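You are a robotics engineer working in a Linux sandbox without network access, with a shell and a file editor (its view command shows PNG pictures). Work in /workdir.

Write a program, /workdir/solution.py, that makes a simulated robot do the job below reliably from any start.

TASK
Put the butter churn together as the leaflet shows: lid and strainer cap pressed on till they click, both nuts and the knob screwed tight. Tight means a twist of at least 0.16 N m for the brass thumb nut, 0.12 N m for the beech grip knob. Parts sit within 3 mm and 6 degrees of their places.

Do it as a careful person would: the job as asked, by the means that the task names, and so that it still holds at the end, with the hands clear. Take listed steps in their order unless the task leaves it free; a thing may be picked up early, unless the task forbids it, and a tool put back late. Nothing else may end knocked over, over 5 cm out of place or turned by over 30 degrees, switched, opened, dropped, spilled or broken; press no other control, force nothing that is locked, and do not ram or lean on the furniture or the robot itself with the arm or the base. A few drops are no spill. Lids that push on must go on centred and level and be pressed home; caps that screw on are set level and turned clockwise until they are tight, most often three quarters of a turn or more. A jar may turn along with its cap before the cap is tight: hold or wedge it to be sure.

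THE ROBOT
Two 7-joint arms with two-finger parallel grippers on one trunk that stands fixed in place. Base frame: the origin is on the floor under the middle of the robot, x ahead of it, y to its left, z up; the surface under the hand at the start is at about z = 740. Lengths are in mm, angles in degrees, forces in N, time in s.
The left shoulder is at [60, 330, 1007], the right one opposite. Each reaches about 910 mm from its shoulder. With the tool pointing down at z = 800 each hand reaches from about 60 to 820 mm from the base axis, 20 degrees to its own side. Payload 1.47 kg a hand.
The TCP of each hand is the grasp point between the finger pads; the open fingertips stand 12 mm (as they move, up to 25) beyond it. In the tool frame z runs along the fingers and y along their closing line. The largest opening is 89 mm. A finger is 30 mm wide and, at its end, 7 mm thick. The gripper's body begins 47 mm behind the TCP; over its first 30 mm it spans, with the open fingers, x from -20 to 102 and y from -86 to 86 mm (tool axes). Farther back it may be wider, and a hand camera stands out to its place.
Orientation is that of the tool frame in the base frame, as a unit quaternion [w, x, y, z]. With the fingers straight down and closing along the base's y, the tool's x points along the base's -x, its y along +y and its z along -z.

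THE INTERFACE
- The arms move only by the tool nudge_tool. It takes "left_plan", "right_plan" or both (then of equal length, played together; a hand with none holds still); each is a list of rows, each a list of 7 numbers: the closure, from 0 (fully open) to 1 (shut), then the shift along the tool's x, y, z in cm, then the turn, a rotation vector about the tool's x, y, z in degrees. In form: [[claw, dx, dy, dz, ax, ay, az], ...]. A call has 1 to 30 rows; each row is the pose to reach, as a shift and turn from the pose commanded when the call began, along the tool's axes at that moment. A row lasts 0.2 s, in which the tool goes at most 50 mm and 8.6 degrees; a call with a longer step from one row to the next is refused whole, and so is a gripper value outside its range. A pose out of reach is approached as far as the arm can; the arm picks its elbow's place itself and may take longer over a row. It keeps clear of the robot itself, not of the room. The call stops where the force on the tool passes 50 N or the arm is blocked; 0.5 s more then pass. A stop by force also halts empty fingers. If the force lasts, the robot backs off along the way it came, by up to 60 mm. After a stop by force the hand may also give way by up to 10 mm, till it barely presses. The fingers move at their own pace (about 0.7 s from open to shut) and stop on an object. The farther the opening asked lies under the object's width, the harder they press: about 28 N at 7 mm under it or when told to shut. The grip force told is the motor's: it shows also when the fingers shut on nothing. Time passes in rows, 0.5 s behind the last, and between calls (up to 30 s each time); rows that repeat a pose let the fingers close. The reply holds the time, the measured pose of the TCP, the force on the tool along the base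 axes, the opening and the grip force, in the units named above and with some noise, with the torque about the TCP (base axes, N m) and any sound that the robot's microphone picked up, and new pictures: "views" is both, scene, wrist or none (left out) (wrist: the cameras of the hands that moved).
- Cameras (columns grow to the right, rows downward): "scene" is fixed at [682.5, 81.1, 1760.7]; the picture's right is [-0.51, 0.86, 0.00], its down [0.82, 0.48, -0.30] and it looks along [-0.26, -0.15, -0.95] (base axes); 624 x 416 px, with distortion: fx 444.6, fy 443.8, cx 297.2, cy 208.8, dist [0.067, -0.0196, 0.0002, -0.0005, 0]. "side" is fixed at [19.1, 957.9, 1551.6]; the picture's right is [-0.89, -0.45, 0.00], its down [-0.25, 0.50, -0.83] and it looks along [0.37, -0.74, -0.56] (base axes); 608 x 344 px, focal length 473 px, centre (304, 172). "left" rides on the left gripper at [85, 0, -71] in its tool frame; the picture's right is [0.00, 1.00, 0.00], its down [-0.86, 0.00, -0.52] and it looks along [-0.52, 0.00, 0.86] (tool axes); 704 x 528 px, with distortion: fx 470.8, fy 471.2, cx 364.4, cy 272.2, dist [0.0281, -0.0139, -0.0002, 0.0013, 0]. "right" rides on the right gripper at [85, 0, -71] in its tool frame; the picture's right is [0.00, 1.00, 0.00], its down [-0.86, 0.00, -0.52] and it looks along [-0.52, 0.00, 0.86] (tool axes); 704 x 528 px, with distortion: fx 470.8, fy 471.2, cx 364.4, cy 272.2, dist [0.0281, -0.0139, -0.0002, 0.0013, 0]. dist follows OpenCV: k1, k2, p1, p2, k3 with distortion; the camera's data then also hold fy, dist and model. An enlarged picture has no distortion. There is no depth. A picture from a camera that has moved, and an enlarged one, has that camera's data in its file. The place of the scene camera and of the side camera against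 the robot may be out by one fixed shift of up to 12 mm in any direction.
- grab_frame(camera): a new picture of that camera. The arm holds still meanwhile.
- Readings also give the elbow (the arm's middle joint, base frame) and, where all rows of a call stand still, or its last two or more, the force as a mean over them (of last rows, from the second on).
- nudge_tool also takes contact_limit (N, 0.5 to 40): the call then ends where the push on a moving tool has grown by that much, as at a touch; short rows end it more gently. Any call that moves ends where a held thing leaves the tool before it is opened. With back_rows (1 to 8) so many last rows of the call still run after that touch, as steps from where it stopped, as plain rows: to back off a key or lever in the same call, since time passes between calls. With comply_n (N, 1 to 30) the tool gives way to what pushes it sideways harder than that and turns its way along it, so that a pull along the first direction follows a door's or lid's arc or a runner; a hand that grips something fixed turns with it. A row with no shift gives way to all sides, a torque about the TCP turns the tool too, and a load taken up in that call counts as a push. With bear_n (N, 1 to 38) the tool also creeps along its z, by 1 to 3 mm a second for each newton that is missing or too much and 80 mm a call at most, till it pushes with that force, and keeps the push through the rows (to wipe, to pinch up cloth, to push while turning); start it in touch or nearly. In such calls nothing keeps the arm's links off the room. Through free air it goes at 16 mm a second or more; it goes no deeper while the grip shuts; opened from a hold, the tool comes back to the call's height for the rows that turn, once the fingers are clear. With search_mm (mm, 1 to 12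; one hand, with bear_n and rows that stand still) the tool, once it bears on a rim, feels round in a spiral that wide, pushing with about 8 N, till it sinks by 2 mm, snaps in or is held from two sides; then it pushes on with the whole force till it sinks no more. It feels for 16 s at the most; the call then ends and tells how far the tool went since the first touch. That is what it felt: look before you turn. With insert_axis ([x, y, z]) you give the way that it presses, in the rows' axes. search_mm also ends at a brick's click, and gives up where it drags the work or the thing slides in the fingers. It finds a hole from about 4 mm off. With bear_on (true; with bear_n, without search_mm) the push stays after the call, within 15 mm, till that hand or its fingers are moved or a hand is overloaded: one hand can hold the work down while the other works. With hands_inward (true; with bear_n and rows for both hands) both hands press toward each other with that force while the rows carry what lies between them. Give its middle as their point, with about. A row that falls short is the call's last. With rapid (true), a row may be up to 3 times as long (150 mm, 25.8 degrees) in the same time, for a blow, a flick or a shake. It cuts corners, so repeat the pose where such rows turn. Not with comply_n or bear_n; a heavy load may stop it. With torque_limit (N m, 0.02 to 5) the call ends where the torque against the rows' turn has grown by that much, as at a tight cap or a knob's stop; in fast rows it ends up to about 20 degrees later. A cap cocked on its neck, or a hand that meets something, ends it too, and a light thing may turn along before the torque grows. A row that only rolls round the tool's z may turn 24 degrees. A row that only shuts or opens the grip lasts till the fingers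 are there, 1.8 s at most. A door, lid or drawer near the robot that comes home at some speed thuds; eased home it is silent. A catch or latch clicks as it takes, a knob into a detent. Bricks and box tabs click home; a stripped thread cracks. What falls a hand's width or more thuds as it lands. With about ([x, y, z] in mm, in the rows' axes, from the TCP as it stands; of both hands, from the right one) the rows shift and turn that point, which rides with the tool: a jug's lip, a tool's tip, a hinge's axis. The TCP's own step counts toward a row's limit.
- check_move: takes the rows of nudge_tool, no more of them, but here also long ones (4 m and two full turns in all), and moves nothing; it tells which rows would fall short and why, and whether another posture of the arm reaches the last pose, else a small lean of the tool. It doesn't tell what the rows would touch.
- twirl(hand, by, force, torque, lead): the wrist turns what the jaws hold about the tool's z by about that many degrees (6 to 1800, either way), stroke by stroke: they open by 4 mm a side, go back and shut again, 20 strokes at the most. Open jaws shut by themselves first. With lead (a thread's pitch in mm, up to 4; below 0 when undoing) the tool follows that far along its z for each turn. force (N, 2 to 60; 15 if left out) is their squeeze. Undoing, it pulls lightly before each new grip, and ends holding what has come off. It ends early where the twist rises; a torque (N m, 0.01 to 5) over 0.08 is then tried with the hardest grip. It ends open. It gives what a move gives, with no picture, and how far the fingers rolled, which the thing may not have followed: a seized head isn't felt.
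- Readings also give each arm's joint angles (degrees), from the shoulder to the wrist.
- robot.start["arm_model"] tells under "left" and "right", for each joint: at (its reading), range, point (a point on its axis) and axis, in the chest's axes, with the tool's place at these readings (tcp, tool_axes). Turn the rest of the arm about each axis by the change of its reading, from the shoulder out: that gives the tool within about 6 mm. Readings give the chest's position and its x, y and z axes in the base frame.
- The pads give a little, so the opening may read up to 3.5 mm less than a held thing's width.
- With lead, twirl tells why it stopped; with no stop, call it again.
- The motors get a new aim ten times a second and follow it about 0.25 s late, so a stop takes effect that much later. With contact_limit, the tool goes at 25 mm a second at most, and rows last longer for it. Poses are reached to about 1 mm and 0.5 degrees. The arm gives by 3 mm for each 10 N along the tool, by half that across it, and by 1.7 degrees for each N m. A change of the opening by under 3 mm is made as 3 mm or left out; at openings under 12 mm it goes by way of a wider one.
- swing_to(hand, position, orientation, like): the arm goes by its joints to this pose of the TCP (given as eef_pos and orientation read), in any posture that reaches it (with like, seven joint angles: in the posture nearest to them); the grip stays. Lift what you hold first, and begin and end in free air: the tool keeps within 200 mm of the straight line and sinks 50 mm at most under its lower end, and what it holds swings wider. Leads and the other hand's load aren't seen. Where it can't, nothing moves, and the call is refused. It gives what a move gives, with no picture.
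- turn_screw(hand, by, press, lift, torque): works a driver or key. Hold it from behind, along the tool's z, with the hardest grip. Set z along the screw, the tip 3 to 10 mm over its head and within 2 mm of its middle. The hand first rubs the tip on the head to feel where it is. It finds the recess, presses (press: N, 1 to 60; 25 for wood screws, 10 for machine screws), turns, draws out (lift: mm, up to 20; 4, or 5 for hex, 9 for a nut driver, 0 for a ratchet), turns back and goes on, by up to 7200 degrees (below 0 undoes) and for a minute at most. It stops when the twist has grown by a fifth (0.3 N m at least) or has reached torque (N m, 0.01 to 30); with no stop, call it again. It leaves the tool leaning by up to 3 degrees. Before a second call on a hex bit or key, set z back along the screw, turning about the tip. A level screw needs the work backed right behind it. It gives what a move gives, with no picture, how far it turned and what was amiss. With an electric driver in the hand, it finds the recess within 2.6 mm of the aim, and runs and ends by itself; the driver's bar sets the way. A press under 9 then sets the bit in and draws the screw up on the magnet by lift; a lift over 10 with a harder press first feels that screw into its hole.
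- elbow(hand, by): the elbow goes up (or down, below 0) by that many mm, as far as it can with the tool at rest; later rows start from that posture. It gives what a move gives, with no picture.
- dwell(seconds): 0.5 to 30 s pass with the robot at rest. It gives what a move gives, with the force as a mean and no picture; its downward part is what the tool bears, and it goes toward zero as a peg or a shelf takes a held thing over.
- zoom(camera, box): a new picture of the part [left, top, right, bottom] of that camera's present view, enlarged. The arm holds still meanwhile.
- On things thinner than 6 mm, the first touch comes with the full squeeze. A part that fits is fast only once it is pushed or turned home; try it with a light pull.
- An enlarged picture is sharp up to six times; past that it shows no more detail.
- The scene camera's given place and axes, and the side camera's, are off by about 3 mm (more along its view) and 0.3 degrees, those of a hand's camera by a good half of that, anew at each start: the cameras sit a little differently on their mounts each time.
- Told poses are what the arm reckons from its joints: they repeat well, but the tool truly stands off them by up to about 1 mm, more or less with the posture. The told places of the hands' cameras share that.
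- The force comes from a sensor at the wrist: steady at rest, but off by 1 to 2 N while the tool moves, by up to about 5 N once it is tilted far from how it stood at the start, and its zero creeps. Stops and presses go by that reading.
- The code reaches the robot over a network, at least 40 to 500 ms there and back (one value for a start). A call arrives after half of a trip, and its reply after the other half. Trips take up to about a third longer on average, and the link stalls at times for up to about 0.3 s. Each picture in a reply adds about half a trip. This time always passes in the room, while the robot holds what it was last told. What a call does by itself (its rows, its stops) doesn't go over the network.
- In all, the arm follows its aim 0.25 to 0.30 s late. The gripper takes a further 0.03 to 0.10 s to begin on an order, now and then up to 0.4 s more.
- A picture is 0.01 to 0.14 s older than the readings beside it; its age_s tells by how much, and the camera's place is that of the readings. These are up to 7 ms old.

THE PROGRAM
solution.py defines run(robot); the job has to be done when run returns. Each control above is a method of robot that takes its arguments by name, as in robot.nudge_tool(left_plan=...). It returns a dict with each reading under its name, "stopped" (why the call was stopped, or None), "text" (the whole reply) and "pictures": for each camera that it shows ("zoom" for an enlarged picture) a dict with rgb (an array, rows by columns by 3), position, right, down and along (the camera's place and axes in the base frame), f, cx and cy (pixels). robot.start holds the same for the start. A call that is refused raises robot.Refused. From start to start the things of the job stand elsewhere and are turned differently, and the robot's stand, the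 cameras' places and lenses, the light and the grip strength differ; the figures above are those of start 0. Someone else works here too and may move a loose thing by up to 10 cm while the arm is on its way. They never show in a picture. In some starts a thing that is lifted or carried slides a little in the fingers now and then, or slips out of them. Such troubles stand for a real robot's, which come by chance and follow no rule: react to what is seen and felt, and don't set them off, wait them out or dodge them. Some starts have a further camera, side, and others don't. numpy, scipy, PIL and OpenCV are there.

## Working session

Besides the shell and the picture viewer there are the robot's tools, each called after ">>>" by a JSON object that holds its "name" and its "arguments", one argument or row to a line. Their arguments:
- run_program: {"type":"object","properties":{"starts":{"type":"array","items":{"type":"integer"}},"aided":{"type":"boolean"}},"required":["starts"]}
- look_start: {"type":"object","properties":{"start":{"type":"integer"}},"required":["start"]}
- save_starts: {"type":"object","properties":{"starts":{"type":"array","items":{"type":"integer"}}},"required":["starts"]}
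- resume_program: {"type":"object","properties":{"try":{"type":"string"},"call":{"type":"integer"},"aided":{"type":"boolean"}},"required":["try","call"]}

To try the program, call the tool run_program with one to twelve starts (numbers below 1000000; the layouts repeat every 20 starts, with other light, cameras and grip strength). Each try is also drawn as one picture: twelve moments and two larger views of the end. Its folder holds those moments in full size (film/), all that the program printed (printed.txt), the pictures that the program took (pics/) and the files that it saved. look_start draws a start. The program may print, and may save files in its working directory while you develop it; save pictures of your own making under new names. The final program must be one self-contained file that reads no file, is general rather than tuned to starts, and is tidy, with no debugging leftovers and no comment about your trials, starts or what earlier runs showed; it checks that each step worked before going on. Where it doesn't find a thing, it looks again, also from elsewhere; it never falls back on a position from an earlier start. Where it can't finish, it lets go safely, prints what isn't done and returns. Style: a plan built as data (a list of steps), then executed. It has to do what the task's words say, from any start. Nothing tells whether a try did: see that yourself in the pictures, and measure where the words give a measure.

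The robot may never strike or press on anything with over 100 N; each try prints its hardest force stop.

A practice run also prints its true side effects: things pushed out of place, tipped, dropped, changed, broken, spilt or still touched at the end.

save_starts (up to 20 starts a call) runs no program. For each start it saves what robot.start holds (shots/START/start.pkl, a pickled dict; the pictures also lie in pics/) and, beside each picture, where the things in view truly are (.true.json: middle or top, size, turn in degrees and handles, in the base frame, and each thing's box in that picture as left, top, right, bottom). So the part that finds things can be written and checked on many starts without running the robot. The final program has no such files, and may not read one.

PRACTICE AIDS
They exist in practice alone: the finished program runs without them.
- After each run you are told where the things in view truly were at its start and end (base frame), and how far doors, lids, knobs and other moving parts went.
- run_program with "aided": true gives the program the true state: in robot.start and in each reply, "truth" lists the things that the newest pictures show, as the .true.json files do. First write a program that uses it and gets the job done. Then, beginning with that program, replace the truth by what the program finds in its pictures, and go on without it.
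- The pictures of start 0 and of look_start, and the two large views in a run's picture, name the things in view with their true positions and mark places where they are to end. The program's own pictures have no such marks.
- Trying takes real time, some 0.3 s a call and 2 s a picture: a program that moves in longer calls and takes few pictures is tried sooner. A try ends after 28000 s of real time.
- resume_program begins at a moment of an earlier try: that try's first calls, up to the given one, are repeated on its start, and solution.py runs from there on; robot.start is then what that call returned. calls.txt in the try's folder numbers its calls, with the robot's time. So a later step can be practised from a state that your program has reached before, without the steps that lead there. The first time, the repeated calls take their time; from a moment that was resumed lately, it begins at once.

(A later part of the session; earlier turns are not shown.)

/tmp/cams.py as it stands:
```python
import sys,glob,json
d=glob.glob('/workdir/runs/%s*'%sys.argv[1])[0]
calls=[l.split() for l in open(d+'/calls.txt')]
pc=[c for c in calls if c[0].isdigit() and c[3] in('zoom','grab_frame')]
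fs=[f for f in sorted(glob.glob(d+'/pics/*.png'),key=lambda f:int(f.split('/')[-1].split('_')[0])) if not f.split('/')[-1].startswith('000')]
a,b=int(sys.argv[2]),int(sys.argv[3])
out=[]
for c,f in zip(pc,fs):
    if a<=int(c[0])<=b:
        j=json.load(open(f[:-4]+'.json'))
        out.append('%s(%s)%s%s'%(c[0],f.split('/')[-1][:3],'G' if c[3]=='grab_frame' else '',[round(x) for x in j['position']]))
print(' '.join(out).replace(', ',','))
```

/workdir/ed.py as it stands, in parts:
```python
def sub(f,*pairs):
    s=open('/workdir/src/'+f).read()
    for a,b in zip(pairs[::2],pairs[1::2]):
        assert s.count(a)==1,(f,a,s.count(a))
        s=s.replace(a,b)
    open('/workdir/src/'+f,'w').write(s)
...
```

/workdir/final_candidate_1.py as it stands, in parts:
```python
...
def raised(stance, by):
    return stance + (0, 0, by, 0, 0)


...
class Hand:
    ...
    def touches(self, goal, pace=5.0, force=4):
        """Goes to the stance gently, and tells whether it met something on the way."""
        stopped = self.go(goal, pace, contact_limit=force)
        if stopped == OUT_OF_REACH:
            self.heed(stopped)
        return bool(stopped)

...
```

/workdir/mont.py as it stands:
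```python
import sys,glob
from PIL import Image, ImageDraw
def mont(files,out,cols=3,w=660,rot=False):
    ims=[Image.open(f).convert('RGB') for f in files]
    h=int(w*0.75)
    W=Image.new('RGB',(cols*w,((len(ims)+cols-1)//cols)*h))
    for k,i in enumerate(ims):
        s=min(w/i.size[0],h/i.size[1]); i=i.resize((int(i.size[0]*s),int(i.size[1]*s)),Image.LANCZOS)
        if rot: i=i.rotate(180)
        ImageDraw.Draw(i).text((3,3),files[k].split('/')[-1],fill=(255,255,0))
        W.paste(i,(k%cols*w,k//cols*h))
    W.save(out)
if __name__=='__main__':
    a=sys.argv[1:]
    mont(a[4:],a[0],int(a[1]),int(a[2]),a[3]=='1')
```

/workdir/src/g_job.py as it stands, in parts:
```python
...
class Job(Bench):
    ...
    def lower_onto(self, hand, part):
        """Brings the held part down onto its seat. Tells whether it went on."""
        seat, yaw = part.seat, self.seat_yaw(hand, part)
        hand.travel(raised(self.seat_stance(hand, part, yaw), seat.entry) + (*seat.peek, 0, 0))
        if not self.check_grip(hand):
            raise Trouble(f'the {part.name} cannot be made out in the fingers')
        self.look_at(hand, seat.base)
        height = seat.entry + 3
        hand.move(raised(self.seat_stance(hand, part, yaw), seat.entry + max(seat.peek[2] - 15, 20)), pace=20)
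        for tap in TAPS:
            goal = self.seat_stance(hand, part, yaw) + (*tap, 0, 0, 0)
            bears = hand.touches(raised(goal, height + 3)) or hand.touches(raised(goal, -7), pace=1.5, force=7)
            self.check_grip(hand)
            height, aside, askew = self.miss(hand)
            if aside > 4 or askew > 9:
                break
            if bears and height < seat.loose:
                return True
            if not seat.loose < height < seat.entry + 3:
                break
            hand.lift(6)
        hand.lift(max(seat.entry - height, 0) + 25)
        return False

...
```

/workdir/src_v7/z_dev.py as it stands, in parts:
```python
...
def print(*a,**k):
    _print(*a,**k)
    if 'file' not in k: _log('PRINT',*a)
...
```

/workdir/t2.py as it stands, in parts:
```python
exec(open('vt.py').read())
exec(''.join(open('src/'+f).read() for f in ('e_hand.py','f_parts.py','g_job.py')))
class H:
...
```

```bash
cd /workdir && for r in 227 228; do ./lg 073_start$r 200 | awk '/STEP put_on \(.(bearing|dasher)/{p=1} /STEP put_on \(.(lid|first)/{p=0} p' | grep -vE "choose|took"; done; cat > solution.py <<'E'
def run(robot):
    print(robot.start['text'][:1500])
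    r=robot.grab_frame(camera='right')
    for t in r.get('truth',{}).get('things',[]) if isinstance(r.get('truth'),dict) else r.get('truth',[]):
        if 'bar' in t['name'] or 'lid' in t['name']: print(t)
E
```

```text
 38 63 STEP put_on ('dasher',)
 41 80 sight dasher 0.63 [427.9 218.7 745.9 36.4 0. ] TRUE [427. 218. 746. -54. 0.]
 44 86 sight dasher 0.62 [428. 218.7 746.5 36.4 0. ] TRUE [427. 218. 746. -54. 0.]
 50 97 grip dasher 0.81 d [0. -0.1 -0.1] [0.2 0.1 -0. ] at [0.9 -0. 24.7] w 9.9 F 28.0 [512. 27.5 902.8 91.4 0.7] TRUE [511. 25. 902. 2. 1.]
 51 97 sight jar 0.44 [513.2 26.4 739.6 1. 0. ] TRUE [512. 25. 740. -62. 0.]
 54 112 left ['contact_limit'] touch[] [513.4 25.7 896.1 210.9 0.1] F [0. 0.3 -0.6] w 9.9 J [35. 19. -1. 105. 0. 57. 65.]
 55 112 grip dasher 0.65 d [0. -0.2 -0.1] [0.3 -0.5 -0.6] at [0.9 -0. 24.7] SLID w 9.9 F 28.1 [512.9 26.6 748.4 91.4 0.6] TRUE [513. 25. 748. 2. 1.]
 55 112 miss ('dasher', ([-0.3, 0.1, 0.8]))
 55 112 lower_onto ('dasher', True, 'off', ([-0.3, 0.1, 0.8]), ([513.4, 25.3, 896. , 211. , 0. ]), ([0. , 0.3, -0.6]))
 59 118 sight jar 0.45 [512.6 26.2 739.5 0.7 0. ] TRUE [512. 25. 740. -62. 0.]
 60 118 sight dasher 0.71 [513. 26.2 747.9 91.8 0.2] TRUE [512. 25. 748. 2. 0.]
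 177 344 STEP put_on ('bearing bar',)
 183 359 sight bearing bar 0.99 [438.7 -288.1 739. 33.8 0. ] TRUE [440. -288. 740. 33. 0.]
 186 365 sight bearing bar 0.91 [438.7 -288. 738.9 33.8 0. ] TRUE [440. -288. 740. 33. 0.]
 192 377 grip bearing bar 0.93 d [-0. 0. 0.2] [-0. -0.1 -0. ] at [-0. 0. 24.6] w 26.0 F 28.1 [509.7 -27. 1009.2 91.1 0.2] TRUE [511. -27. 1011. 91. 0.]
 193 377 sight lid 0.50 [511.1 24.3 871.8 -88. 0. ] TRUE [511.9 25.5 870. -89. 0. ]
 196 386 right ['contact_limit'] touch[] [512.7 -28. 989.4 -178.1 -0.2] F [0. -0.2 -1.1] w 26.0 J [-90. -31. 108. 94. 31. 77. 12.]
 197 386 grip bearing bar 0.94 d [-0.2 0. 0.2] [-0. -0. 0.] at [-0. 0. 24.6] w 26.0 F 28.1 [512.6 -27.9 960. 91.8 0.1] TRUE [514. -28. 962. 92. 0.]
 197 386 miss ('bearing bar', ([-0.2, 0.9, 16.4]))
 200 394 right ['contact_limit'] touch[] [512.9 -27.9 969.2 -178.2 -0.2] F [0.1 -0.1 0.3] w 26.0 J [-90. -33. 109. 96. 32. 75. 11.]
 201 394 grip bearing bar 0.68 d [-0. 0. 0.1] [-0. 0. 0.] at [-0. 0. 24.6] w 26.0 F 27.5 [512.4 -27.7 940.1 91.8 0.2] TRUE [514. -28. 942. 92. 0.]
 201 394 miss ('bearing bar', ([-0.5, 1.1, -3.6]))
 201 394 lower_onto ('bearing bar', True, 'off', ([-0.5, 1.1, -3.6]), ([512.5, -27.6, 969.4, -178.2, -0.2]), ([0.1, -0.1, 0.3]))
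 205 400 sight lid 0.71 [510.7 24.2 869.3 -88.3 0. ] TRUE [511.9 25.5 870. -89. 0. ]
 206 400 sight bearing bar 0.81 [512.6 -27.8 940.1 91.7 0.3] TRUE [514. -28. 942. 92. 0.]
 38 55 STEP put_on ('dasher',)
 42 70 sight dasher 0.73 [430.2 227.7 746.3 82. 0. ] TRUE [430. 229. 746. -98. 0.]
 45 75 sight dasher 0.76 [430.5 227.5 747.1 81.9 0. ] TRUE [430. 229. 746. -98. 0.]
 51 85 grip dasher 0.88 d [0.1 -0. -0.1] [0.2 0.1 -0. ] at [0.4 -0. 24.4] w 10.1 F 27.8 [477.1 32.6 903.1 92. 0.3] TRUE [477. 33. 902. -88. 0.]
 52 85 sight jar 0.50 [476.8 33. 740. 1.5 0. ] TRUE [477. 34. 740. -81. 0.]
 55 97 left ['contact_limit'] touch[] [477.1 32.9 896.5 171.3 0. ] F [0.1 -0.5 0.2] w 9.6 J [28. 12. 8. 114. -2. 54. 28.]
 56 97 grip dasher 0.78 d [-0.1 0. 0. ] [-0. -0.2 -0.2] at [0.4 -0. 24.4] w 9.6 F 27.9 [477. 32.9 749. 91.7 0.2] TRUE [477. 34. 748. -88. 0.]
 56 97 miss ('dasher', ([0.7, -0.1, 1. ]))
 56 97 lower_onto ('dasher', True, 'off', ([0.7, -0.1, 1. ]), ([477.2, 33.1, 896.4, 171.3, -0. ]), ([0.1, -0.5, 0.2]))
 60 102 sight jar 0.48 [476.9 32.7 740.4 1.1 0. ] TRUE [477. 34. 740. -81. 0.]
 61 102 sight dasher 0.84 [477. 32.9 749.2 91.9 0.1] TRUE [476. 34. 748. -88. 0.]
 175 294 STEP put_on ('bearing bar',)
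 181 309 sight bearing bar 0.98 [514.6 -129.8 740.1 170. 0. ] TRUE [514. -129. 740. -10. 0.]
 184 313 sight bearing bar 0.96 [514.6 -129.8 740. 170. 0. ] TRUE [514. -129. 740. -10. 0.]
 190 325 grip bearing bar 0.95 d [-0.1 0.1 0.1] [0. -0.3 0.1] at [0.8 -0. 28.1] w 25.9 F 28.4 [478.7 -20.2 1009.5 -88.5 0.5] TRUE [478. -20. 1009. 91. 0.]
 191 325 sight lid 0.77 [478.1 33.8 871. -88.8 0. ] TRUE [476.9 34.5 870. -89. 0. ]
 194 334 right ['contact_limit'] touch[] [485.7 -19.3 974. -179. -14.7] F [-0.6 -0.4 0.8] w 25.9 J [-100. -39. 111. 84. 39. 96. 9.]
 195 334 grip bearing bar 0.74 d [-0.2 0.1 -0. ] [0. -0.3 0.1] at [0.8 -0. 28.1] w 25.9 F 27.5 [479.3 -19.2 942. -89.1 0.3] TRUE [478. -19. 942. 91. 0.]
 195 334 miss ('bearing bar', ([0.3, 0.2, -1.1]))
 195 334 lower_onto ('bearing bar', True, 'off', ([0.3, 0.2, -1.1]), ([485.8, -19.2, 973.8, -179. , -14.7]), ([-0.6, -0.4, 0.8]))
 199 339 sight lid 0.89 [478. 33.6 870.8 -88.7 0. ] TRUE [476.9 34.5 870. -89. 0. ]
 200 339 sight bearing bar 0.94 [479.1 -19.2 941.8 -89.1 0.2] TRUE [478. -19. 942. 91. 0.]
```

>>> {"name": "resume_program", "arguments": {
  "try": "072_start227",
  "call": 199,
  "aided": true
}}

```text
start 227: the program ran to its end; ended at 394 s after 1 calls; force stops 0; side effects: ch bearing is still touched; picture: runs/074_start227/film.png
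truly, at the start (base frame, mm): glass churn jar middle [512.0, 25.0, 811.0], turned -62.0 degrees; beech dasher middle [427.0, 218.0, 828.0], turned -54.0 degrees; brass washer middle [614.0, -311.0, 755.0], turned -110.0 degrees; brass pinion middle [416.0, -173.0, 748.0], turned -51.0 degrees; crank wheel middle [603.0, -167.0, 795.0], turned -74.0 degrees; red bearing bar middle [440.0, -288.0, 749.0], turned 33.0 degrees; red churn lid middle [614.0, 217.0, 786.0], turned -82.0 degrees; brass thumb nut middle [483.0, -202.0, 748.0], turned -114.0 degrees; brass thumb nut middle [553.0, -308.0, 748.0], turned -104.0 degrees; white strainer cap middle [422.0, 350.0, 748.0], turned -108.0 degrees; beech grip knob middle [588.0, 382.0, 768.0], turned -116.0 degrees; dasher block middle [427.0, 218.0, 753.0], turned -74.0 degrees; washer rest middle [614.0, -311.0, 747.0], turned -110.0 degrees
truly, at the end (base frame, mm): glass churn jar middle [512.0, 25.0, 811.0], turned -61.0 degrees; beech dasher middle [512.0, 25.0, 830.0], turned 1.0 degrees; brass washer middle [512.0, 25.0, 892.0], turned -13.0 degrees; brass pinion middle [512.0, 24.0, 901.0], turned 1.0 degrees; crank wheel middle [514.0, -43.0, 925.0], turned 1.0 degrees; red bearing bar middle [513.0, -28.0, 951.0], turned 90.0 degrees; red churn lid middle [512.0, 20.0, 917.0], turned -89.0 degrees; brass thumb nut middle [483.0, -202.0, 748.0], turned -114.0 degrees; brass thumb nut middle [553.0, -308.0, 748.0], turned -104.0 degrees; white strainer cap middle [422.0, 350.0, 748.0], turned -108.0 degrees; beech grip knob middle [588.0, 382.0, 768.0], turned -116.0 degrees; dasher block middle [426.0, 218.0, 753.0], turned -74.0 degrees; leaflet middle [841.0, -66.0, 873.0], turned -76.0 degrees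; washer rest middle [614.0, -311.0, 747.0], turned -110.0 degrees
clock: 392.9
left_eef_pos: [390.5, 339.7, 1084.7]
left_orientation: [0.002, 0.985, -0.173, 0.001]
left_ft_force: [0.3, 0.1, -0.6]
left_mean force: [0.26, 0.1, -0.56]
left_wrist_torque: [0.0, 0.04, 0.03]
left_gripper_width: 15.6
left_gripper_force: 0.0
left_joint angles: [30.8, -32.0, -23.7, 124.1, -12.1, 85.8, -8.7]
left_elbow: [-28.0, 407.0, 1281.0]
right_eef_pos: [512.3, -28.4, 969.8]
right_orientation: [0.003, 1.0, 0.005, -0.004]
right_ft_force: [-0.4, -1.1, 3.5]
right_mean force: [-0.4, -0.91, 3.76]
right_wrist_torque: [0.0, 0.17, -0.01]
right_gripper_width: 26.0
right_gripper_force: 28.2
right_joint angles: [-89.5, -33.2, 107.8, 96.4, 32.5, 75.5, 11.4]
right_elbow: [109.0, -156.1, 1242.8]
right joints allow a turn about the tool's z of: [180.0, -200.0]
chest position: [-0.2, -0.0, 1006.9]
chest axes: [[1.0, 0.0, 0.0001], [0.0, 1.0, 0.0], [-0.0001, 0.0, 1.0]]
{'name': 'red bearing bar', 'centre': [513.0, -28.0, 951.0], 'size': [26.0, 70.0, 19.0], 'yaw': 90.0, 'tilt': 0, 'foot_top_z': [942.0, 961.0]}
{'name': 'red churn lid', 'centre': [512.0, 20.0, 917.0], 'size': [122.0, 113.0, 93.0], 'yaw': -89.0, 'tilt': 0, 'foot_top_z': [870.0, 963.0]}
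```

```bash
cd /workdir && python3 /tmp/cams.py 072_start230 290 520 | fold -w 4000; sed -n '214,226p;240,253p;292,306p' runs/072_start225/calls.txt | awk '{printf "%s:%s:%s ",$1,$2,substr($4,1,1)}'; p=runs/072_start225/pics; python3 mont.py /tmp/m1.png 4 400 0 $p/249_*.png $p/253_*.png $p/266_*.png $p/278_*.png $p/281_*.png $p/332_*.png $p/336_*.png $p/367_*.png $p/374_*.png $p/394_*.png $p/413_*.png $p/416_*.png
```

```text
304(349)[554,-26,1105] 305(350)[554,-26,1105] 313(359)[515,-296,899] 316(362)[516,-298,840] 327(373)G[686,-200,1200] 328(374)[686,-200,1200] 329(375)[686,-200,1200] 330(376)[686,-200,1200] 331(377)[686,-200,1200] 334(381)[479,-266,864] 350(398)[480,-263,861] 366(415)[479,-315,898] 369(418)[480,-315,841] 380(430)G[521,-214,1200] 381(431)[521,-214,1200] 382(432)[521,-214,1200] 383(433)[521,-214,1200] 384(434)[521,-214,1200] 385(435)[521,-214,1200] 386(436)[521,-214,1200] 387(437)[521,-214,1200] 388(438)[521,-214,1200] 389(439)[521,-214,1200] 390(440)[521,-214,1200] 391(441)[521,-214,1200] 392(442)[521,-214,1200] 395(445)G[257,-297,1201] 396(446)[257,-297,1201] 397(447)[257,-297,1201] 398(448)[257,-297,1201] 399(449)[257,-297,1201] 400(450)[257,-297,1201] 401(451)[257,-297,1201] 402(452)[257,-297,1201] 403(453)[257,-297,1201] 404(454)[257,-297,1201] 407(457)G[334,-20,1202] 408(458)[334,-20,1202] 412(463)[489,-292,864] 428(480)G[255,-298,1201] 429(481)[255,-298,1201] 430(482)[255,-298,1201] 431(483)[255,-298,1201] 432(484)[255,-298,1201] 433(485)[255,-298,1201] 434(486)[255,-298,1201] 435(487)[255,-298,1201] 436(488)[255,-298,1201] 437(489)[255,-298,1201] 438(490)[255,-298,1201] 439(491)[255,-298,1201] 440(492)[255,-298,1201] 443(495)G[335,-18,1201] 444(496)[335,-18,1201] 445(497)[335,-18,1201] 446(498)[335,-18,1201] 451(504)[357,-129,854] 470(524)[416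,-202,864] 486(540)[438,-201,861] 505(560)[336,-173,898] 508(563)[339,-176,841] 514(570)[600,-26,1108] 515(571)[600,-26,1108] 519(575)[601,-26,1059]
214:365.0:z 215:367.1:n 216:368.8:n 217:370.1:n 218:371.6:n 219:373.2:n 220:374.9:n 221:377.2:n 222:379.3:n 223:380.5:n 224:383.0:n 225:384.3:n 226:384.4:g 240:415.3:z 241:417.3:n 242:419.6:n 243:421.1:n 244:422.3:n 245:423.8:n 246:425.5:n 247:427.1:n 248:428.6:n 249:431.7:n 250:432.9:n 251:435.8:n 252:437.1:n 253:437.2:g 292:488.0:z 293:491.6:n 294:494.3:n 295:495.8:n 296:497.9:n 297:499.1:n 298:500.6:n 299:502.2:n 300:503.9:n 301:506.2:n 302:508.7:n 303:509.9:n 304:514.4:n 305:515.7:n 306:515.8:g 
```

View /tmp/m1.png

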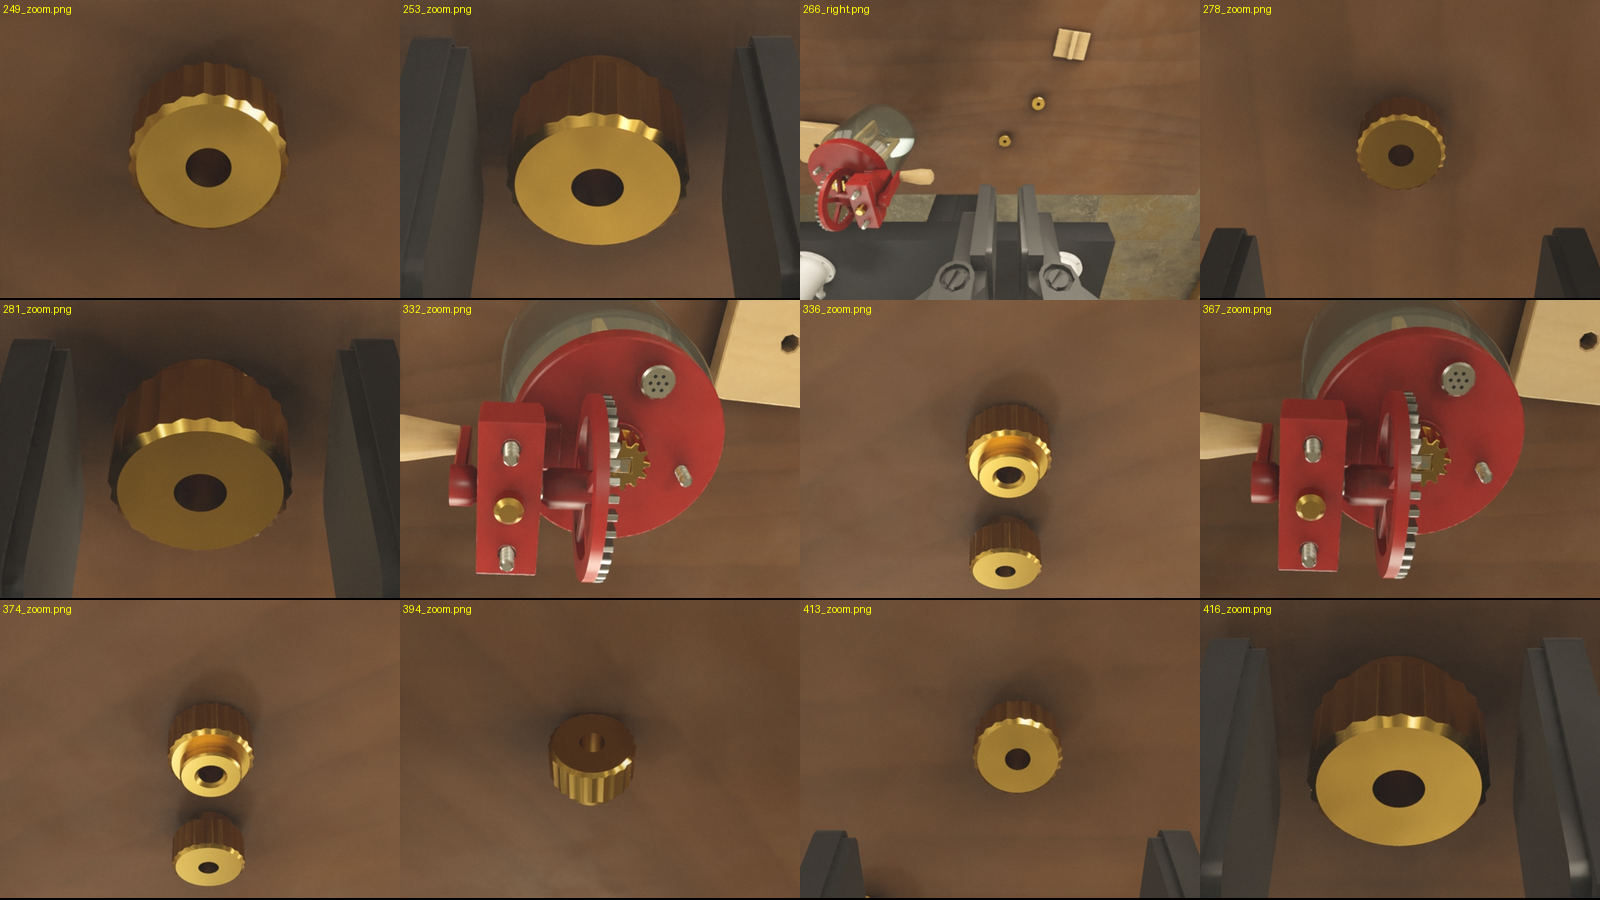

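```bash
cd /workdir && python3 - <<'E'
from ed import *
sub('g_job.py', "hand.touches(raised(goal, -7), pace=1.5, force=7)", "hand.touches(raised(goal, -11), pace=1.5, force=7)")
E
./build.sh && cp solution.py final_candidate_2.py && diff final_candidate_1.py solution.py
```

```text
1397c1397
<             bears = hand.touches(raised(goal, height + 3)) or hand.touches(raised(goal, -7), pace=1.5, force=7)
---
>             bears = hand.touches(raised(goal, height + 3)) or hand.touches(raised(goal, -11), pace=1.5, force=7)
```

>>> {"name": "run_program", "arguments": {
  "starts": [231,232,233,234,235,236]
}}

```text
start 231: the program ran to its end; ended at 1053 s after 556 calls; force stops 0; side effects: none; picture: runs/075_start231/film.png
truly, at the start (base frame, mm): glass churn jar middle [530.0, 54.0, 811.0], turned -110.0 degrees; beech dasher middle [447.0, 209.0, 828.0], turned -95.0 degrees; brass washer middle [559.0, -300.0, 755.0], turned -105.0 degrees; brass pinion middle [471.0, -61.0, 748.0], turned -67.0 degrees; crank wheel middle [655.0, -114.0, 795.0], turned -99.0 degrees; red bearing bar middle [359.0, -128.0, 749.0], turned 15.0 degrees; red churn lid middle [613.0, 224.0, 786.0], turned -93.0 degrees; brass thumb nut middle [594.0, -240.0, 748.0], turned -98.0 degrees; brass thumb nut middle [435.0, -245.0, 748.0], turned -100.0 degrees; white strainer cap middle [437.0, 300.0, 748.0], turned -89.0 degrees; beech grip knob middle [653.0, 364.0, 768.0], turned -81.0 degrees; dasher block middle [447.0, 209.0, 753.0], turned -115.0 degrees; washer rest middle [559.0, -300.0, 747.0], turned -105.0 degrees
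truly, at the end (base frame, mm): glass churn jar middle [529.0, 53.0, 811.0], turned -110.0 degrees; beech dasher middle [529.0, 53.0, 830.0], turned -89.0 degrees; brass washer middle [529.0, 53.0, 892.0], turned -12.0 degrees; brass pinion middle [529.0, 53.0, 901.0], turned -179.0 degrees; crank wheel middle [530.0, -14.0, 925.0], turned 6.0 degrees; red bearing bar middle [530.0, 1.0, 951.0], turned -88.0 degrees; red churn lid middle [529.0, 49.0, 917.0], turned -88.0 degrees; brass thumb nut middle [506.0, 0.0, 960.0], turned -168.0 degrees; brass thumb nut middle [554.0, 1.0, 960.0], turned 163.0 degrees; white strainer cap middle [493.0, 66.0, 895.0], turned 122.0 degrees; beech grip knob middle [540.0, 88.0, 914.0], turned 41.0 degrees; dasher block middle [447.0, 209.0, 753.0], turned -115.0 degrees; washer rest middle [559.0, -300.0, 747.0], turned -105.0 degrees
The first nut is tight at 0.24 N m.
Trouble: the second nut is not between the fingers.
The second nut is tight at 0.25 N m.
The knob is tight at 0.18 N m.
The churn is put together.

start 232: the program ran to its end; ended at 1321 s after 592 calls; force stops 0; side effects: none; picture: runs/075_start232/film.png
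truly, at the start (base frame, mm): glass churn jar middle [492.0, -12.0, 811.0], turned -68.0 degrees; beech dasher middle [385.0, 160.0, 828.0], turned -38.0 degrees; brass washer middle [578.0, -342.0, 755.0], turned -51.0 degrees; brass pinion middle [476.0, -150.0, 748.0], turned -81.0 degrees; crank wheel middle [610.0, -186.0, 795.0], turned -82.0 degrees; red bearing bar middle [355.0, -228.0, 749.0], turned -5.0 degrees; red churn lid middle [620.0, 263.0, 786.0], turned -92.0 degrees; brass thumb nut middle [406.0, -248.0, 748.0], turned -56.0 degrees; brass thumb nut middle [498.0, -334.0, 748.0], turned -112.0 degrees; white strainer cap middle [525.0, 320.0, 748.0], turned -69.0 degrees; beech grip knob middle [424.0, 273.0, 768.0], turned -94.0 degrees; dasher block middle [385.0, 160.0, 753.0], turned -58.0 degrees; washer rest middle [578.0, -342.0, 747.0], turned -51.0 degrees; leaflet middle [821.0, 31.0, 873.0], turned -83.0 degrees
truly, at the end (base frame, mm): glass churn jar middle [492.0, -11.0, 811.0], turned -70.0 degrees; beech dasher middle [492.0, -11.0, 830.0], turned -3.0 degrees; brass washer middle [492.0, -11.0, 892.0], turned 14.0 degrees; brass pinion middle [492.0, -11.0, 901.0], turned 85.0 degrees; crank wheel middle [491.0, -79.0, 925.0], turned 176.0 degrees; red bearing bar middle [491.0, -63.0, 951.0], turned -91.0 degrees; red churn lid middle [492.0, -16.0, 917.0], turned -91.0 degrees; brass thumb nut middle [515.0, -65.0, 960.0], turned -96.0 degrees; brass thumb nut middle [467.0, -64.0, 960.0], turned -150.0 degrees; white strainer cap middle [457.0, 4.0, 895.0], turned 63.0 degrees; beech grip knob middle [505.0, 23.0, 914.0], turned 30.0 degrees; dasher block middle [384.0, 160.0, 753.0], turned -58.0 degrees; washer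 rest middle [578.0, -342.0, 747.0], turned -51.0 degrees
The first nut is tight at 0.25 N m.
The second nut is tight at 0.23 N m.
The knob is tight at 0.20 N m.
The churn is put together.

start 233: the program ran to its end; ended at 1059 s after 569 calls; force stops 0; side effects: none; picture: runs/075_start233/film.png
truly, at the start (base frame, mm): glass churn jar middle [472.0, 1.0, 811.0], turned -102.0 degrees; beech dasher middle [432.0, 174.0, 828.0], turned -40.0 degrees; brass washer middle [568.0, -307.0, 755.0], turned -75.0 degrees; brass pinion middle [474.0, -162.0, 748.0], turned -82.0 degrees; crank wheel middle [612.0, -99.0, 795.0], turned -71.0 degrees; red bearing bar middle [393.0, -208.0, 749.0], turned 10.0 degrees; red churn lid middle [608.0, 239.0, 786.0], turned -86.0 degrees; brass thumb nut middle [660.0, -192.0, 748.0], turned -93.0 degrees; brass thumb nut middle [481.0, -208.0, 748.0], turned -59.0 degrees; white strainer cap middle [338.0, 229.0, 748.0], turned -78.0 degrees; beech grip knob middle [498.0, 351.0, 768.0], turned -92.0 degrees; dasher block middle [432.0, 174.0, 753.0], turned -60.0 degrees; washer rest middle [568.0, -307.0, 747.0], turned -75.0 degrees
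truly, at the end (base frame, mm): glass churn jar middle [473.0, 2.0, 811.0], turned -103.0 degrees; beech dasher middle [473.0, 2.0, 830.0], turned -3.0 degrees; brass washer middle [473.0, 2.0, 892.0], turned 12.0 degrees; brass pinion middle [473.0, 2.0, 901.0], turned 87.0 degrees; crank wheel middle [472.0, -66.0, 925.0], turned 178.0 degrees; red bearing bar middle [473.0, -51.0, 951.0], turned -91.0 degrees; red churn lid middle [473.0, -3.0, 917.0], turned -91.0 degrees; brass thumb nut middle [448.0, -51.0, 960.0], turned 106.0 degrees; brass thumb nut middle [496.0, -52.0, 960.0], turned -96.0 degrees; white strainer cap middle [439.0, 17.0, 895.0], turned 71.0 degrees; beech grip knob middle [486.0, 36.0, 914.0], turned 34.0 degrees; dasher block middle [432.0, 174.0, 753.0], turned -60.0 degrees; washer rest middle [568.0, -307.0, 747.0], turned -75.0 degrees
The first nut is tight at 0.22 N m.
The second nut is tight at 0.23 N m.
The knob is tight at 0.19 N m.
The churn is put together.

start 234: the program ran to its end; ended at 1147 s after 563 calls; force stops 0; side effects: none; picture: runs/075_start234/film.png
truly, at the start (base frame, mm): glass churn jar middle [539.0, 22.0, 811.0], turned -68.0 degrees; beech dasher middle [396.0, 138.0, 828.0], turned -76.0 degrees; brass washer middle [662.0, -297.0, 755.0], turned -70.0 degrees; brass pinion middle [377.0, -32.0, 748.0], turned -84.0 degrees; crank wheel middle [520.0, -130.0, 795.0], turned -91.0 degrees; red bearing bar middle [451.0, -273.0, 749.0], turned -12.0 degrees; red churn lid middle [621.0, 202.0, 786.0], turned -95.0 degrees; brass thumb nut middle [410.0, -175.0, 748.0], turned -59.0 degrees; brass thumb nut middle [633.0, -218.0, 748.0], turned -55.0 degrees; white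 strainer cap middle [424.0, 345.0, 748.0], turned -105.0 degrees; beech grip knob middle [653.0, 364.0, 768.0], turned -52.0 degrees; dasher block middle [396.0, 138.0, 753.0], turned -96.0 degrees; washer rest middle [662.0, -297.0, 747.0], turned -70.0 degrees
truly, at the end (base frame, mm): glass churn jar middle [540.0, 23.0, 811.0], turned -69.0 degrees; beech dasher middle [540.0, 23.0, 830.0], turned -91.0 degrees; brass washer middle [540.0, 23.0, 892.0], turned 12.0 degrees; brass pinion middle [540.0, 22.0, 901.0], turned -91.0 degrees; crank wheel middle [539.0, -45.0, 925.0], turned 180.0 degrees; red bearing bar middle [539.0, -30.0, 951.0], turned -91.0 degrees; red churn lid middle [540.0, 18.0, 917.0], turned -91.0 degrees; brass thumb nut middle [563.0, -31.0, 960.0], turned -97.0 degrees; brass thumb nut middle [515.0, -30.0, 960.0], turned -92.0 degrees; white strainer cap middle [505.0, 37.0, 895.0], turned 28.0 degrees; beech grip knob middle [553.0, 57.0, 914.0], turned 73.0 degrees; dasher block middle [396.0, 138.0, 753.0], turned -96.0 degrees; washer rest middle [662.0, -297.0, 747.0], turned -70.0 degrees
The first nut is tight at 0.23 N m.
The second nut is tight at 0.26 N m.
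The knob is tight at 0.19 N m.
The churn is put together.

start 235: the program ran to its end; ended at 4307 s after 2220 calls; force stops 0; side effects: ch nut1 on the floor; picture: runs/075_start235/film.png
truly, at the start (base frame, mm): glass churn jar middle [483.0, 38.0, 811.0], turned -60.0 degrees; beech dasher middle [380.0, 205.0, 828.0], turned -46.0 degrees; brass washer middle [513.0, -335.0, 755.0], turned -72.0 degrees; brass pinion middle [468.0, -94.0, 748.0], turned -85.0 degrees; crank wheel middle [565.0, -119.0, 795.0], turned -82.0 degrees; red bearing bar middle [374.0, -104.0, 749.0], turned -27.0 degrees; red churn lid middle [615.0, 227.0, 786.0], turned -103.0 degrees; brass thumb nut middle [646.0, -205.0, 748.0], turned -100.0 degrees; brass thumb nut middle [563.0, -263.0, 748.0], turned -87.0 degrees; white strainer cap middle [419.0, 294.0, 748.0], turned -125.0 degrees; beech grip knob middle [497.0, 219.0, 768.0], turned -117.0 degrees; dasher block middle [380.0, 205.0, 753.0], turned -66.0 degrees; washer rest middle [513.0, -335.0, 747.0], turned -72.0 degrees
truly, at the end (base frame, mm): glass churn jar middle [483.0, 38.0, 811.0], turned -60.0 degrees; beech dasher middle [483.0, 38.0, 830.0], turned 0.0 degrees; brass washer middle [483.0, 37.0, 892.0], turned 0.0 degrees; brass pinion middle [483.0, 38.0, 901.0], turned 90.0 degrees; crank wheel middle [483.0, -30.0, 925.0], turned 178.0 degrees; red bearing bar middle [483.0, -15.0, 951.0], turned 90.0 degrees; red churn lid middle [483.0, 33.0, 917.0], turned -90.0 degrees; brass thumb nut middle [646.0, -205.0, 748.0], turned -100.0 degrees; brass thumb nut middle [971.0, 2174.0, 12.0], turned -140.0 degrees; white strainer cap middle [419.0, 294.0, 748.0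], turned -125.0 degrees; beech grip knob middle [497.0, 219.0, 768.0], turned -117.0 degrees; dasher block middle [380.0, 205.0, 753.0], turned -66.0 degrees; washer rest middle [513.0, -335.0, 747.0], turned -72.0 degrees
Trouble: the first nut slipped out of the fingers.
Trouble: the first nut is not found.
Trouble: the first nut is not found.
Trouble: the first nut is not found.
Trouble: the first nut is not found.
Trouble: the first nut is not found.
Trouble: the first nut is not found.
Trouble: the first nut is not found.
Trouble: the first nut is not found.
Trouble: the first nut is not found.
Not done: put on: first nut.
Not done: screw tight: first nut.
Not done: put on: second nut.
Not done: screw tight: second nut.
Not done: put on: strainer cap.
Not done: press home: strainer cap.
Not done: put on: knob.
Not done: screw tight: knob.

start 236: the program ran to its end; ended at 1305 s after 658 calls; force stops 0; side effects: none; picture: runs/075_start236/film.png
truly, at the start (base frame, mm): glass churn jar middle [542.0, 25.0, 811.0], turned -96.0 degrees; beech dasher middle [494.0, 226.0, 828.0], turned -65.0 degrees; brass washer middle [639.0, -344.0, 755.0], turned -54.0 degrees; brass pinion middle [388.0, -42.0, 748.0], turned -111.0 degrees; crank wheel middle [619.0, -204.0, 795.0], turned -81.0 degrees; red bearing bar middle [442.0, -246.0, 749.0], turned -13.0 degrees; red churn lid middle [635.0, 275.0, 786.0], turned -90.0 degrees; brass thumb nut middle [410.0, -147.0, 748.0], turned -56.0 degrees; brass thumb nut middle [414.0, -349.0, 748.0], turned -98.0 degrees; white strainer cap middle [408.0, 225.0, 748.0], turned -86.0 degrees; beech grip knob middle [478.0, 389.0, 768.0], turned -87.0 degrees; dasher block middle [494.0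, 226.0, 753.0], turned -85.0 degrees
truly, at the end (base frame, mm): glass churn jar middle [542.0, 25.0, 811.0], turned -95.0 degrees; beech dasher middle [542.0, 25.0, 830.0], turned 2.0 degrees; brass washer middle [542.0, 25.0, 892.0], turned -147.0 degrees; brass pinion middle [542.0, 25.0, 901.0], turned -87.0 degrees; crank wheel middle [546.0, -42.0, 925.0], turned 27.0 degrees; red bearing bar middle [545.0, -27.0, 951.0], turned -87.0 degrees; red churn lid middle [542.0, 20.0, 917.0], turned -87.0 degrees; brass thumb nut middle [569.0, -27.0, 960.0], turned -91.0 degrees; brass thumb nut middle [521.0, -29.0, 960.0], turned -133.0 degrees; white strainer cap middle [507.0, 37.0, 895.0], turned 67.0 degrees; beech grip knob middle [552.0, 60.0, 914.0], turned 42.0 degrees; dasher block middle [494.0, 226.0, 753.0], turned -85.0 degrees; washer rest middle [640.0, -341.0, 747.0], turned -55.0 degrees
Trouble: the washer cannot be made out from above.
The first nut is tight at 0.24 N m.
The second nut is tight at 0.23 N m.
The knob is tight at 0.21 N m.
The churn is put together.
```

```bash
cd /workdir; python3 /tmp/cams.py 075_start235 195 250; sed -n '205,232p' runs/075_start235/calls.txt | awk '{printf "%s:%s:%s ",$1,$2,substr($4,1,1)}'; echo; python3 /tmp/cams.py 075_start236 95 230; python3 /tmp/cams.py 075_start231 295 350
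```

```text
196(230)[569,-16,1111] 197(231)[569,-16,1111] 201(236)[569,-16,1044] 205(240)[569,-17,1086] 206(241)[569,-17,1086] 213(248)[634,-219,899] 216(252)[638,-220,841] 229(266)G[685,-200,1201] 230(267)[685,-200,1201] 231(268)[685,-200,1201] 232(269)[685,-200,1201] 233(270)[685,-200,1201] 234(271)[685,-200,1201] 235(272)[685,-200,1201] 236(273)[685,-200,1201] 237(274)[685,-200,1201] 238(275)[685,-200,1201] 239(276)[685,-200,1201] 242(280)G[520,-214,1201] 243(281)[520,-214,1201] 244(282)[520,-214,1201] 245(283)[520,-214,1201] 246(284)[520,-214,1201] 249(287)G[256,-297,1201] 250(288)[256,-297,1201]
205:342.4:z 206:342.8:z 207:345.0:n 208:346.2:n 209:349.0:n 210:350.2:n 211:352.2:n 212:354.7:n 213:354.7:z 214:356.8:n 215:359.4:n 216:359.5:z 217:361.1:n 218:363.4:n 219:365.6:n 220:367.7:n 221:368.9:n 222:370.4:n 223:372.0:n 224:373.2:n 225:375.8:n 226:377.1:n 227:379.5:n 228:380.7:n 229:380.7:g 230:380.8:z 231:381.2:z 232:381.6:z 
95(118)[628,94,1090] 96(119)[628,93,1090] 101(125)[628,-26,1008] 105(130)[628,-26,1088] 121(148)[540,110,1046] 129(158)[544,-350,884] 134(164)G[306,-192,1201] 135(165)[306,-192,1201] 136(166)[306,-192,1201] 137(167)[306,-192,1201] 138(168)[306,-192,1201] 139(169)[306,-192,1201] 140(170)[306,-192,1201] 141(171)[306,-192,1201] 142(172)[306,-192,1201] 143(173)[306,-192,1201] 144(174)[306,-192,1201] 145(175)[306,-192,1201] 146(176)[306,-192,1201] 147(177)[306,-192,1201] 148(178)[306,-192,1201] 149(180)[306,-192,1201] 153(184)G[685,-202,1202] 154(185)[685,-202,1202] 155(186)[685,-202,1202] 159(191)[544,-351,884] 168(202)G[305,-189,1201] 169(203)[305,-189,1201] 170(204)[305,-189,1201] 171(205)[305,-189,1201] 172(206)[305,-189,1201] 173(207)[305,-189,1201] 174(208)[305,-189,1201] 175(209)[305,-189,1201] 176(210)[305,-189,1201] 177(211)[305,-189,1201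] 178(212)[305,-189,1201] 179(213)[305,-189,1201] 180(214)[305,-189,1201] 181(215)[305,-189,1201] 182(216)[305,-189,1201] 186(221)G[685,-201,1202] 187(222)[685,-201,1202] 188(223)[685,-201,1202] 192(227)[543,-350,883] 201(237)G[685,-201,1201] 202(238)[685,-201,1201] 203(239)[685,-201,1201] 204(240)[685,-201,1201] 205(241)[685,-201,1201] 206(243)[685,-201,1201] 207(244)[685,-201,1201] 208(245)[685,-201,1201] 209(246)[685,-201,1201] 210(247)[685,-201,1201] 214(251)[546,-339,898] 217(255)[545,-335,849] 223(261)[556,115,1053] 224(262)[556,115,1053] 228(267)[556,119,986]
305(351)[591,1,1105] 306(352)[591,1,1105] 314(361)[509,-204,899] 317(364)[510,-203,840] 325(373)G[684,-200,1201] 326(374)[684,-200,1201] 327(375)[684,-200,1201] 328(376)[684,-200,1201] 329(377)[684,-200,1201] 332(380)[360,-156,899] 335(383)[360,-153,840] 341(389)[638,4,1109] 342(390)[638,4,1109] 346(395)[639,4,1059] 350(399)[639,3,1100]
```

```bash
cd /workdir && p=runs/075_start236/pics; q=runs/075_start235/pics; r=runs/075_start231/pics; python3 mont.py /tmp/m1.png 4 400 0 $p/158_*.png $p/186_*.png $p/191_*.png $p/227_*.png $p/237_*.png $p/247_*.png $p/251_*.png $p/255_*.png $q/252_*.png $q/266_*.png $r/361_*.png $r/364_*.png; sed -n '120,133p;155,167p;188,200p' runs/075_start236/calls.txt | awk '{printf "%s:%s:%s ",$1,$2,substr($4,1,1)}'
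```

```text
120:209.9:n 121:210.3:z 122:212.6:n 123:214.3:n 124:218.6:n 125:220.0:n 126:223.8:n 127:227.3:n 128:230.0:n 129:230.3:z 130:232.6:n 131:235.2:n 132:238.1:n 133:239.6:n 155:264.1:z 156:268.4:n 157:272.1:n 158:274.8:n 159:275.1:z 160:277.2:n 161:279.9:n 162:283.4:n 163:286.7:n 164:288.2:n 165:292.7:s 166:298.1:n 167:299.6:n 188:321.5:z 189:325.8:n 190:329.6:n 191:332.3:n 192:332.6:z 193:334.4:n 194:336.2:n 195:338.1:n 196:340.0:n 197:342.4:n 198:346.1:n 199:349.8:n 200:351.2:n 
```

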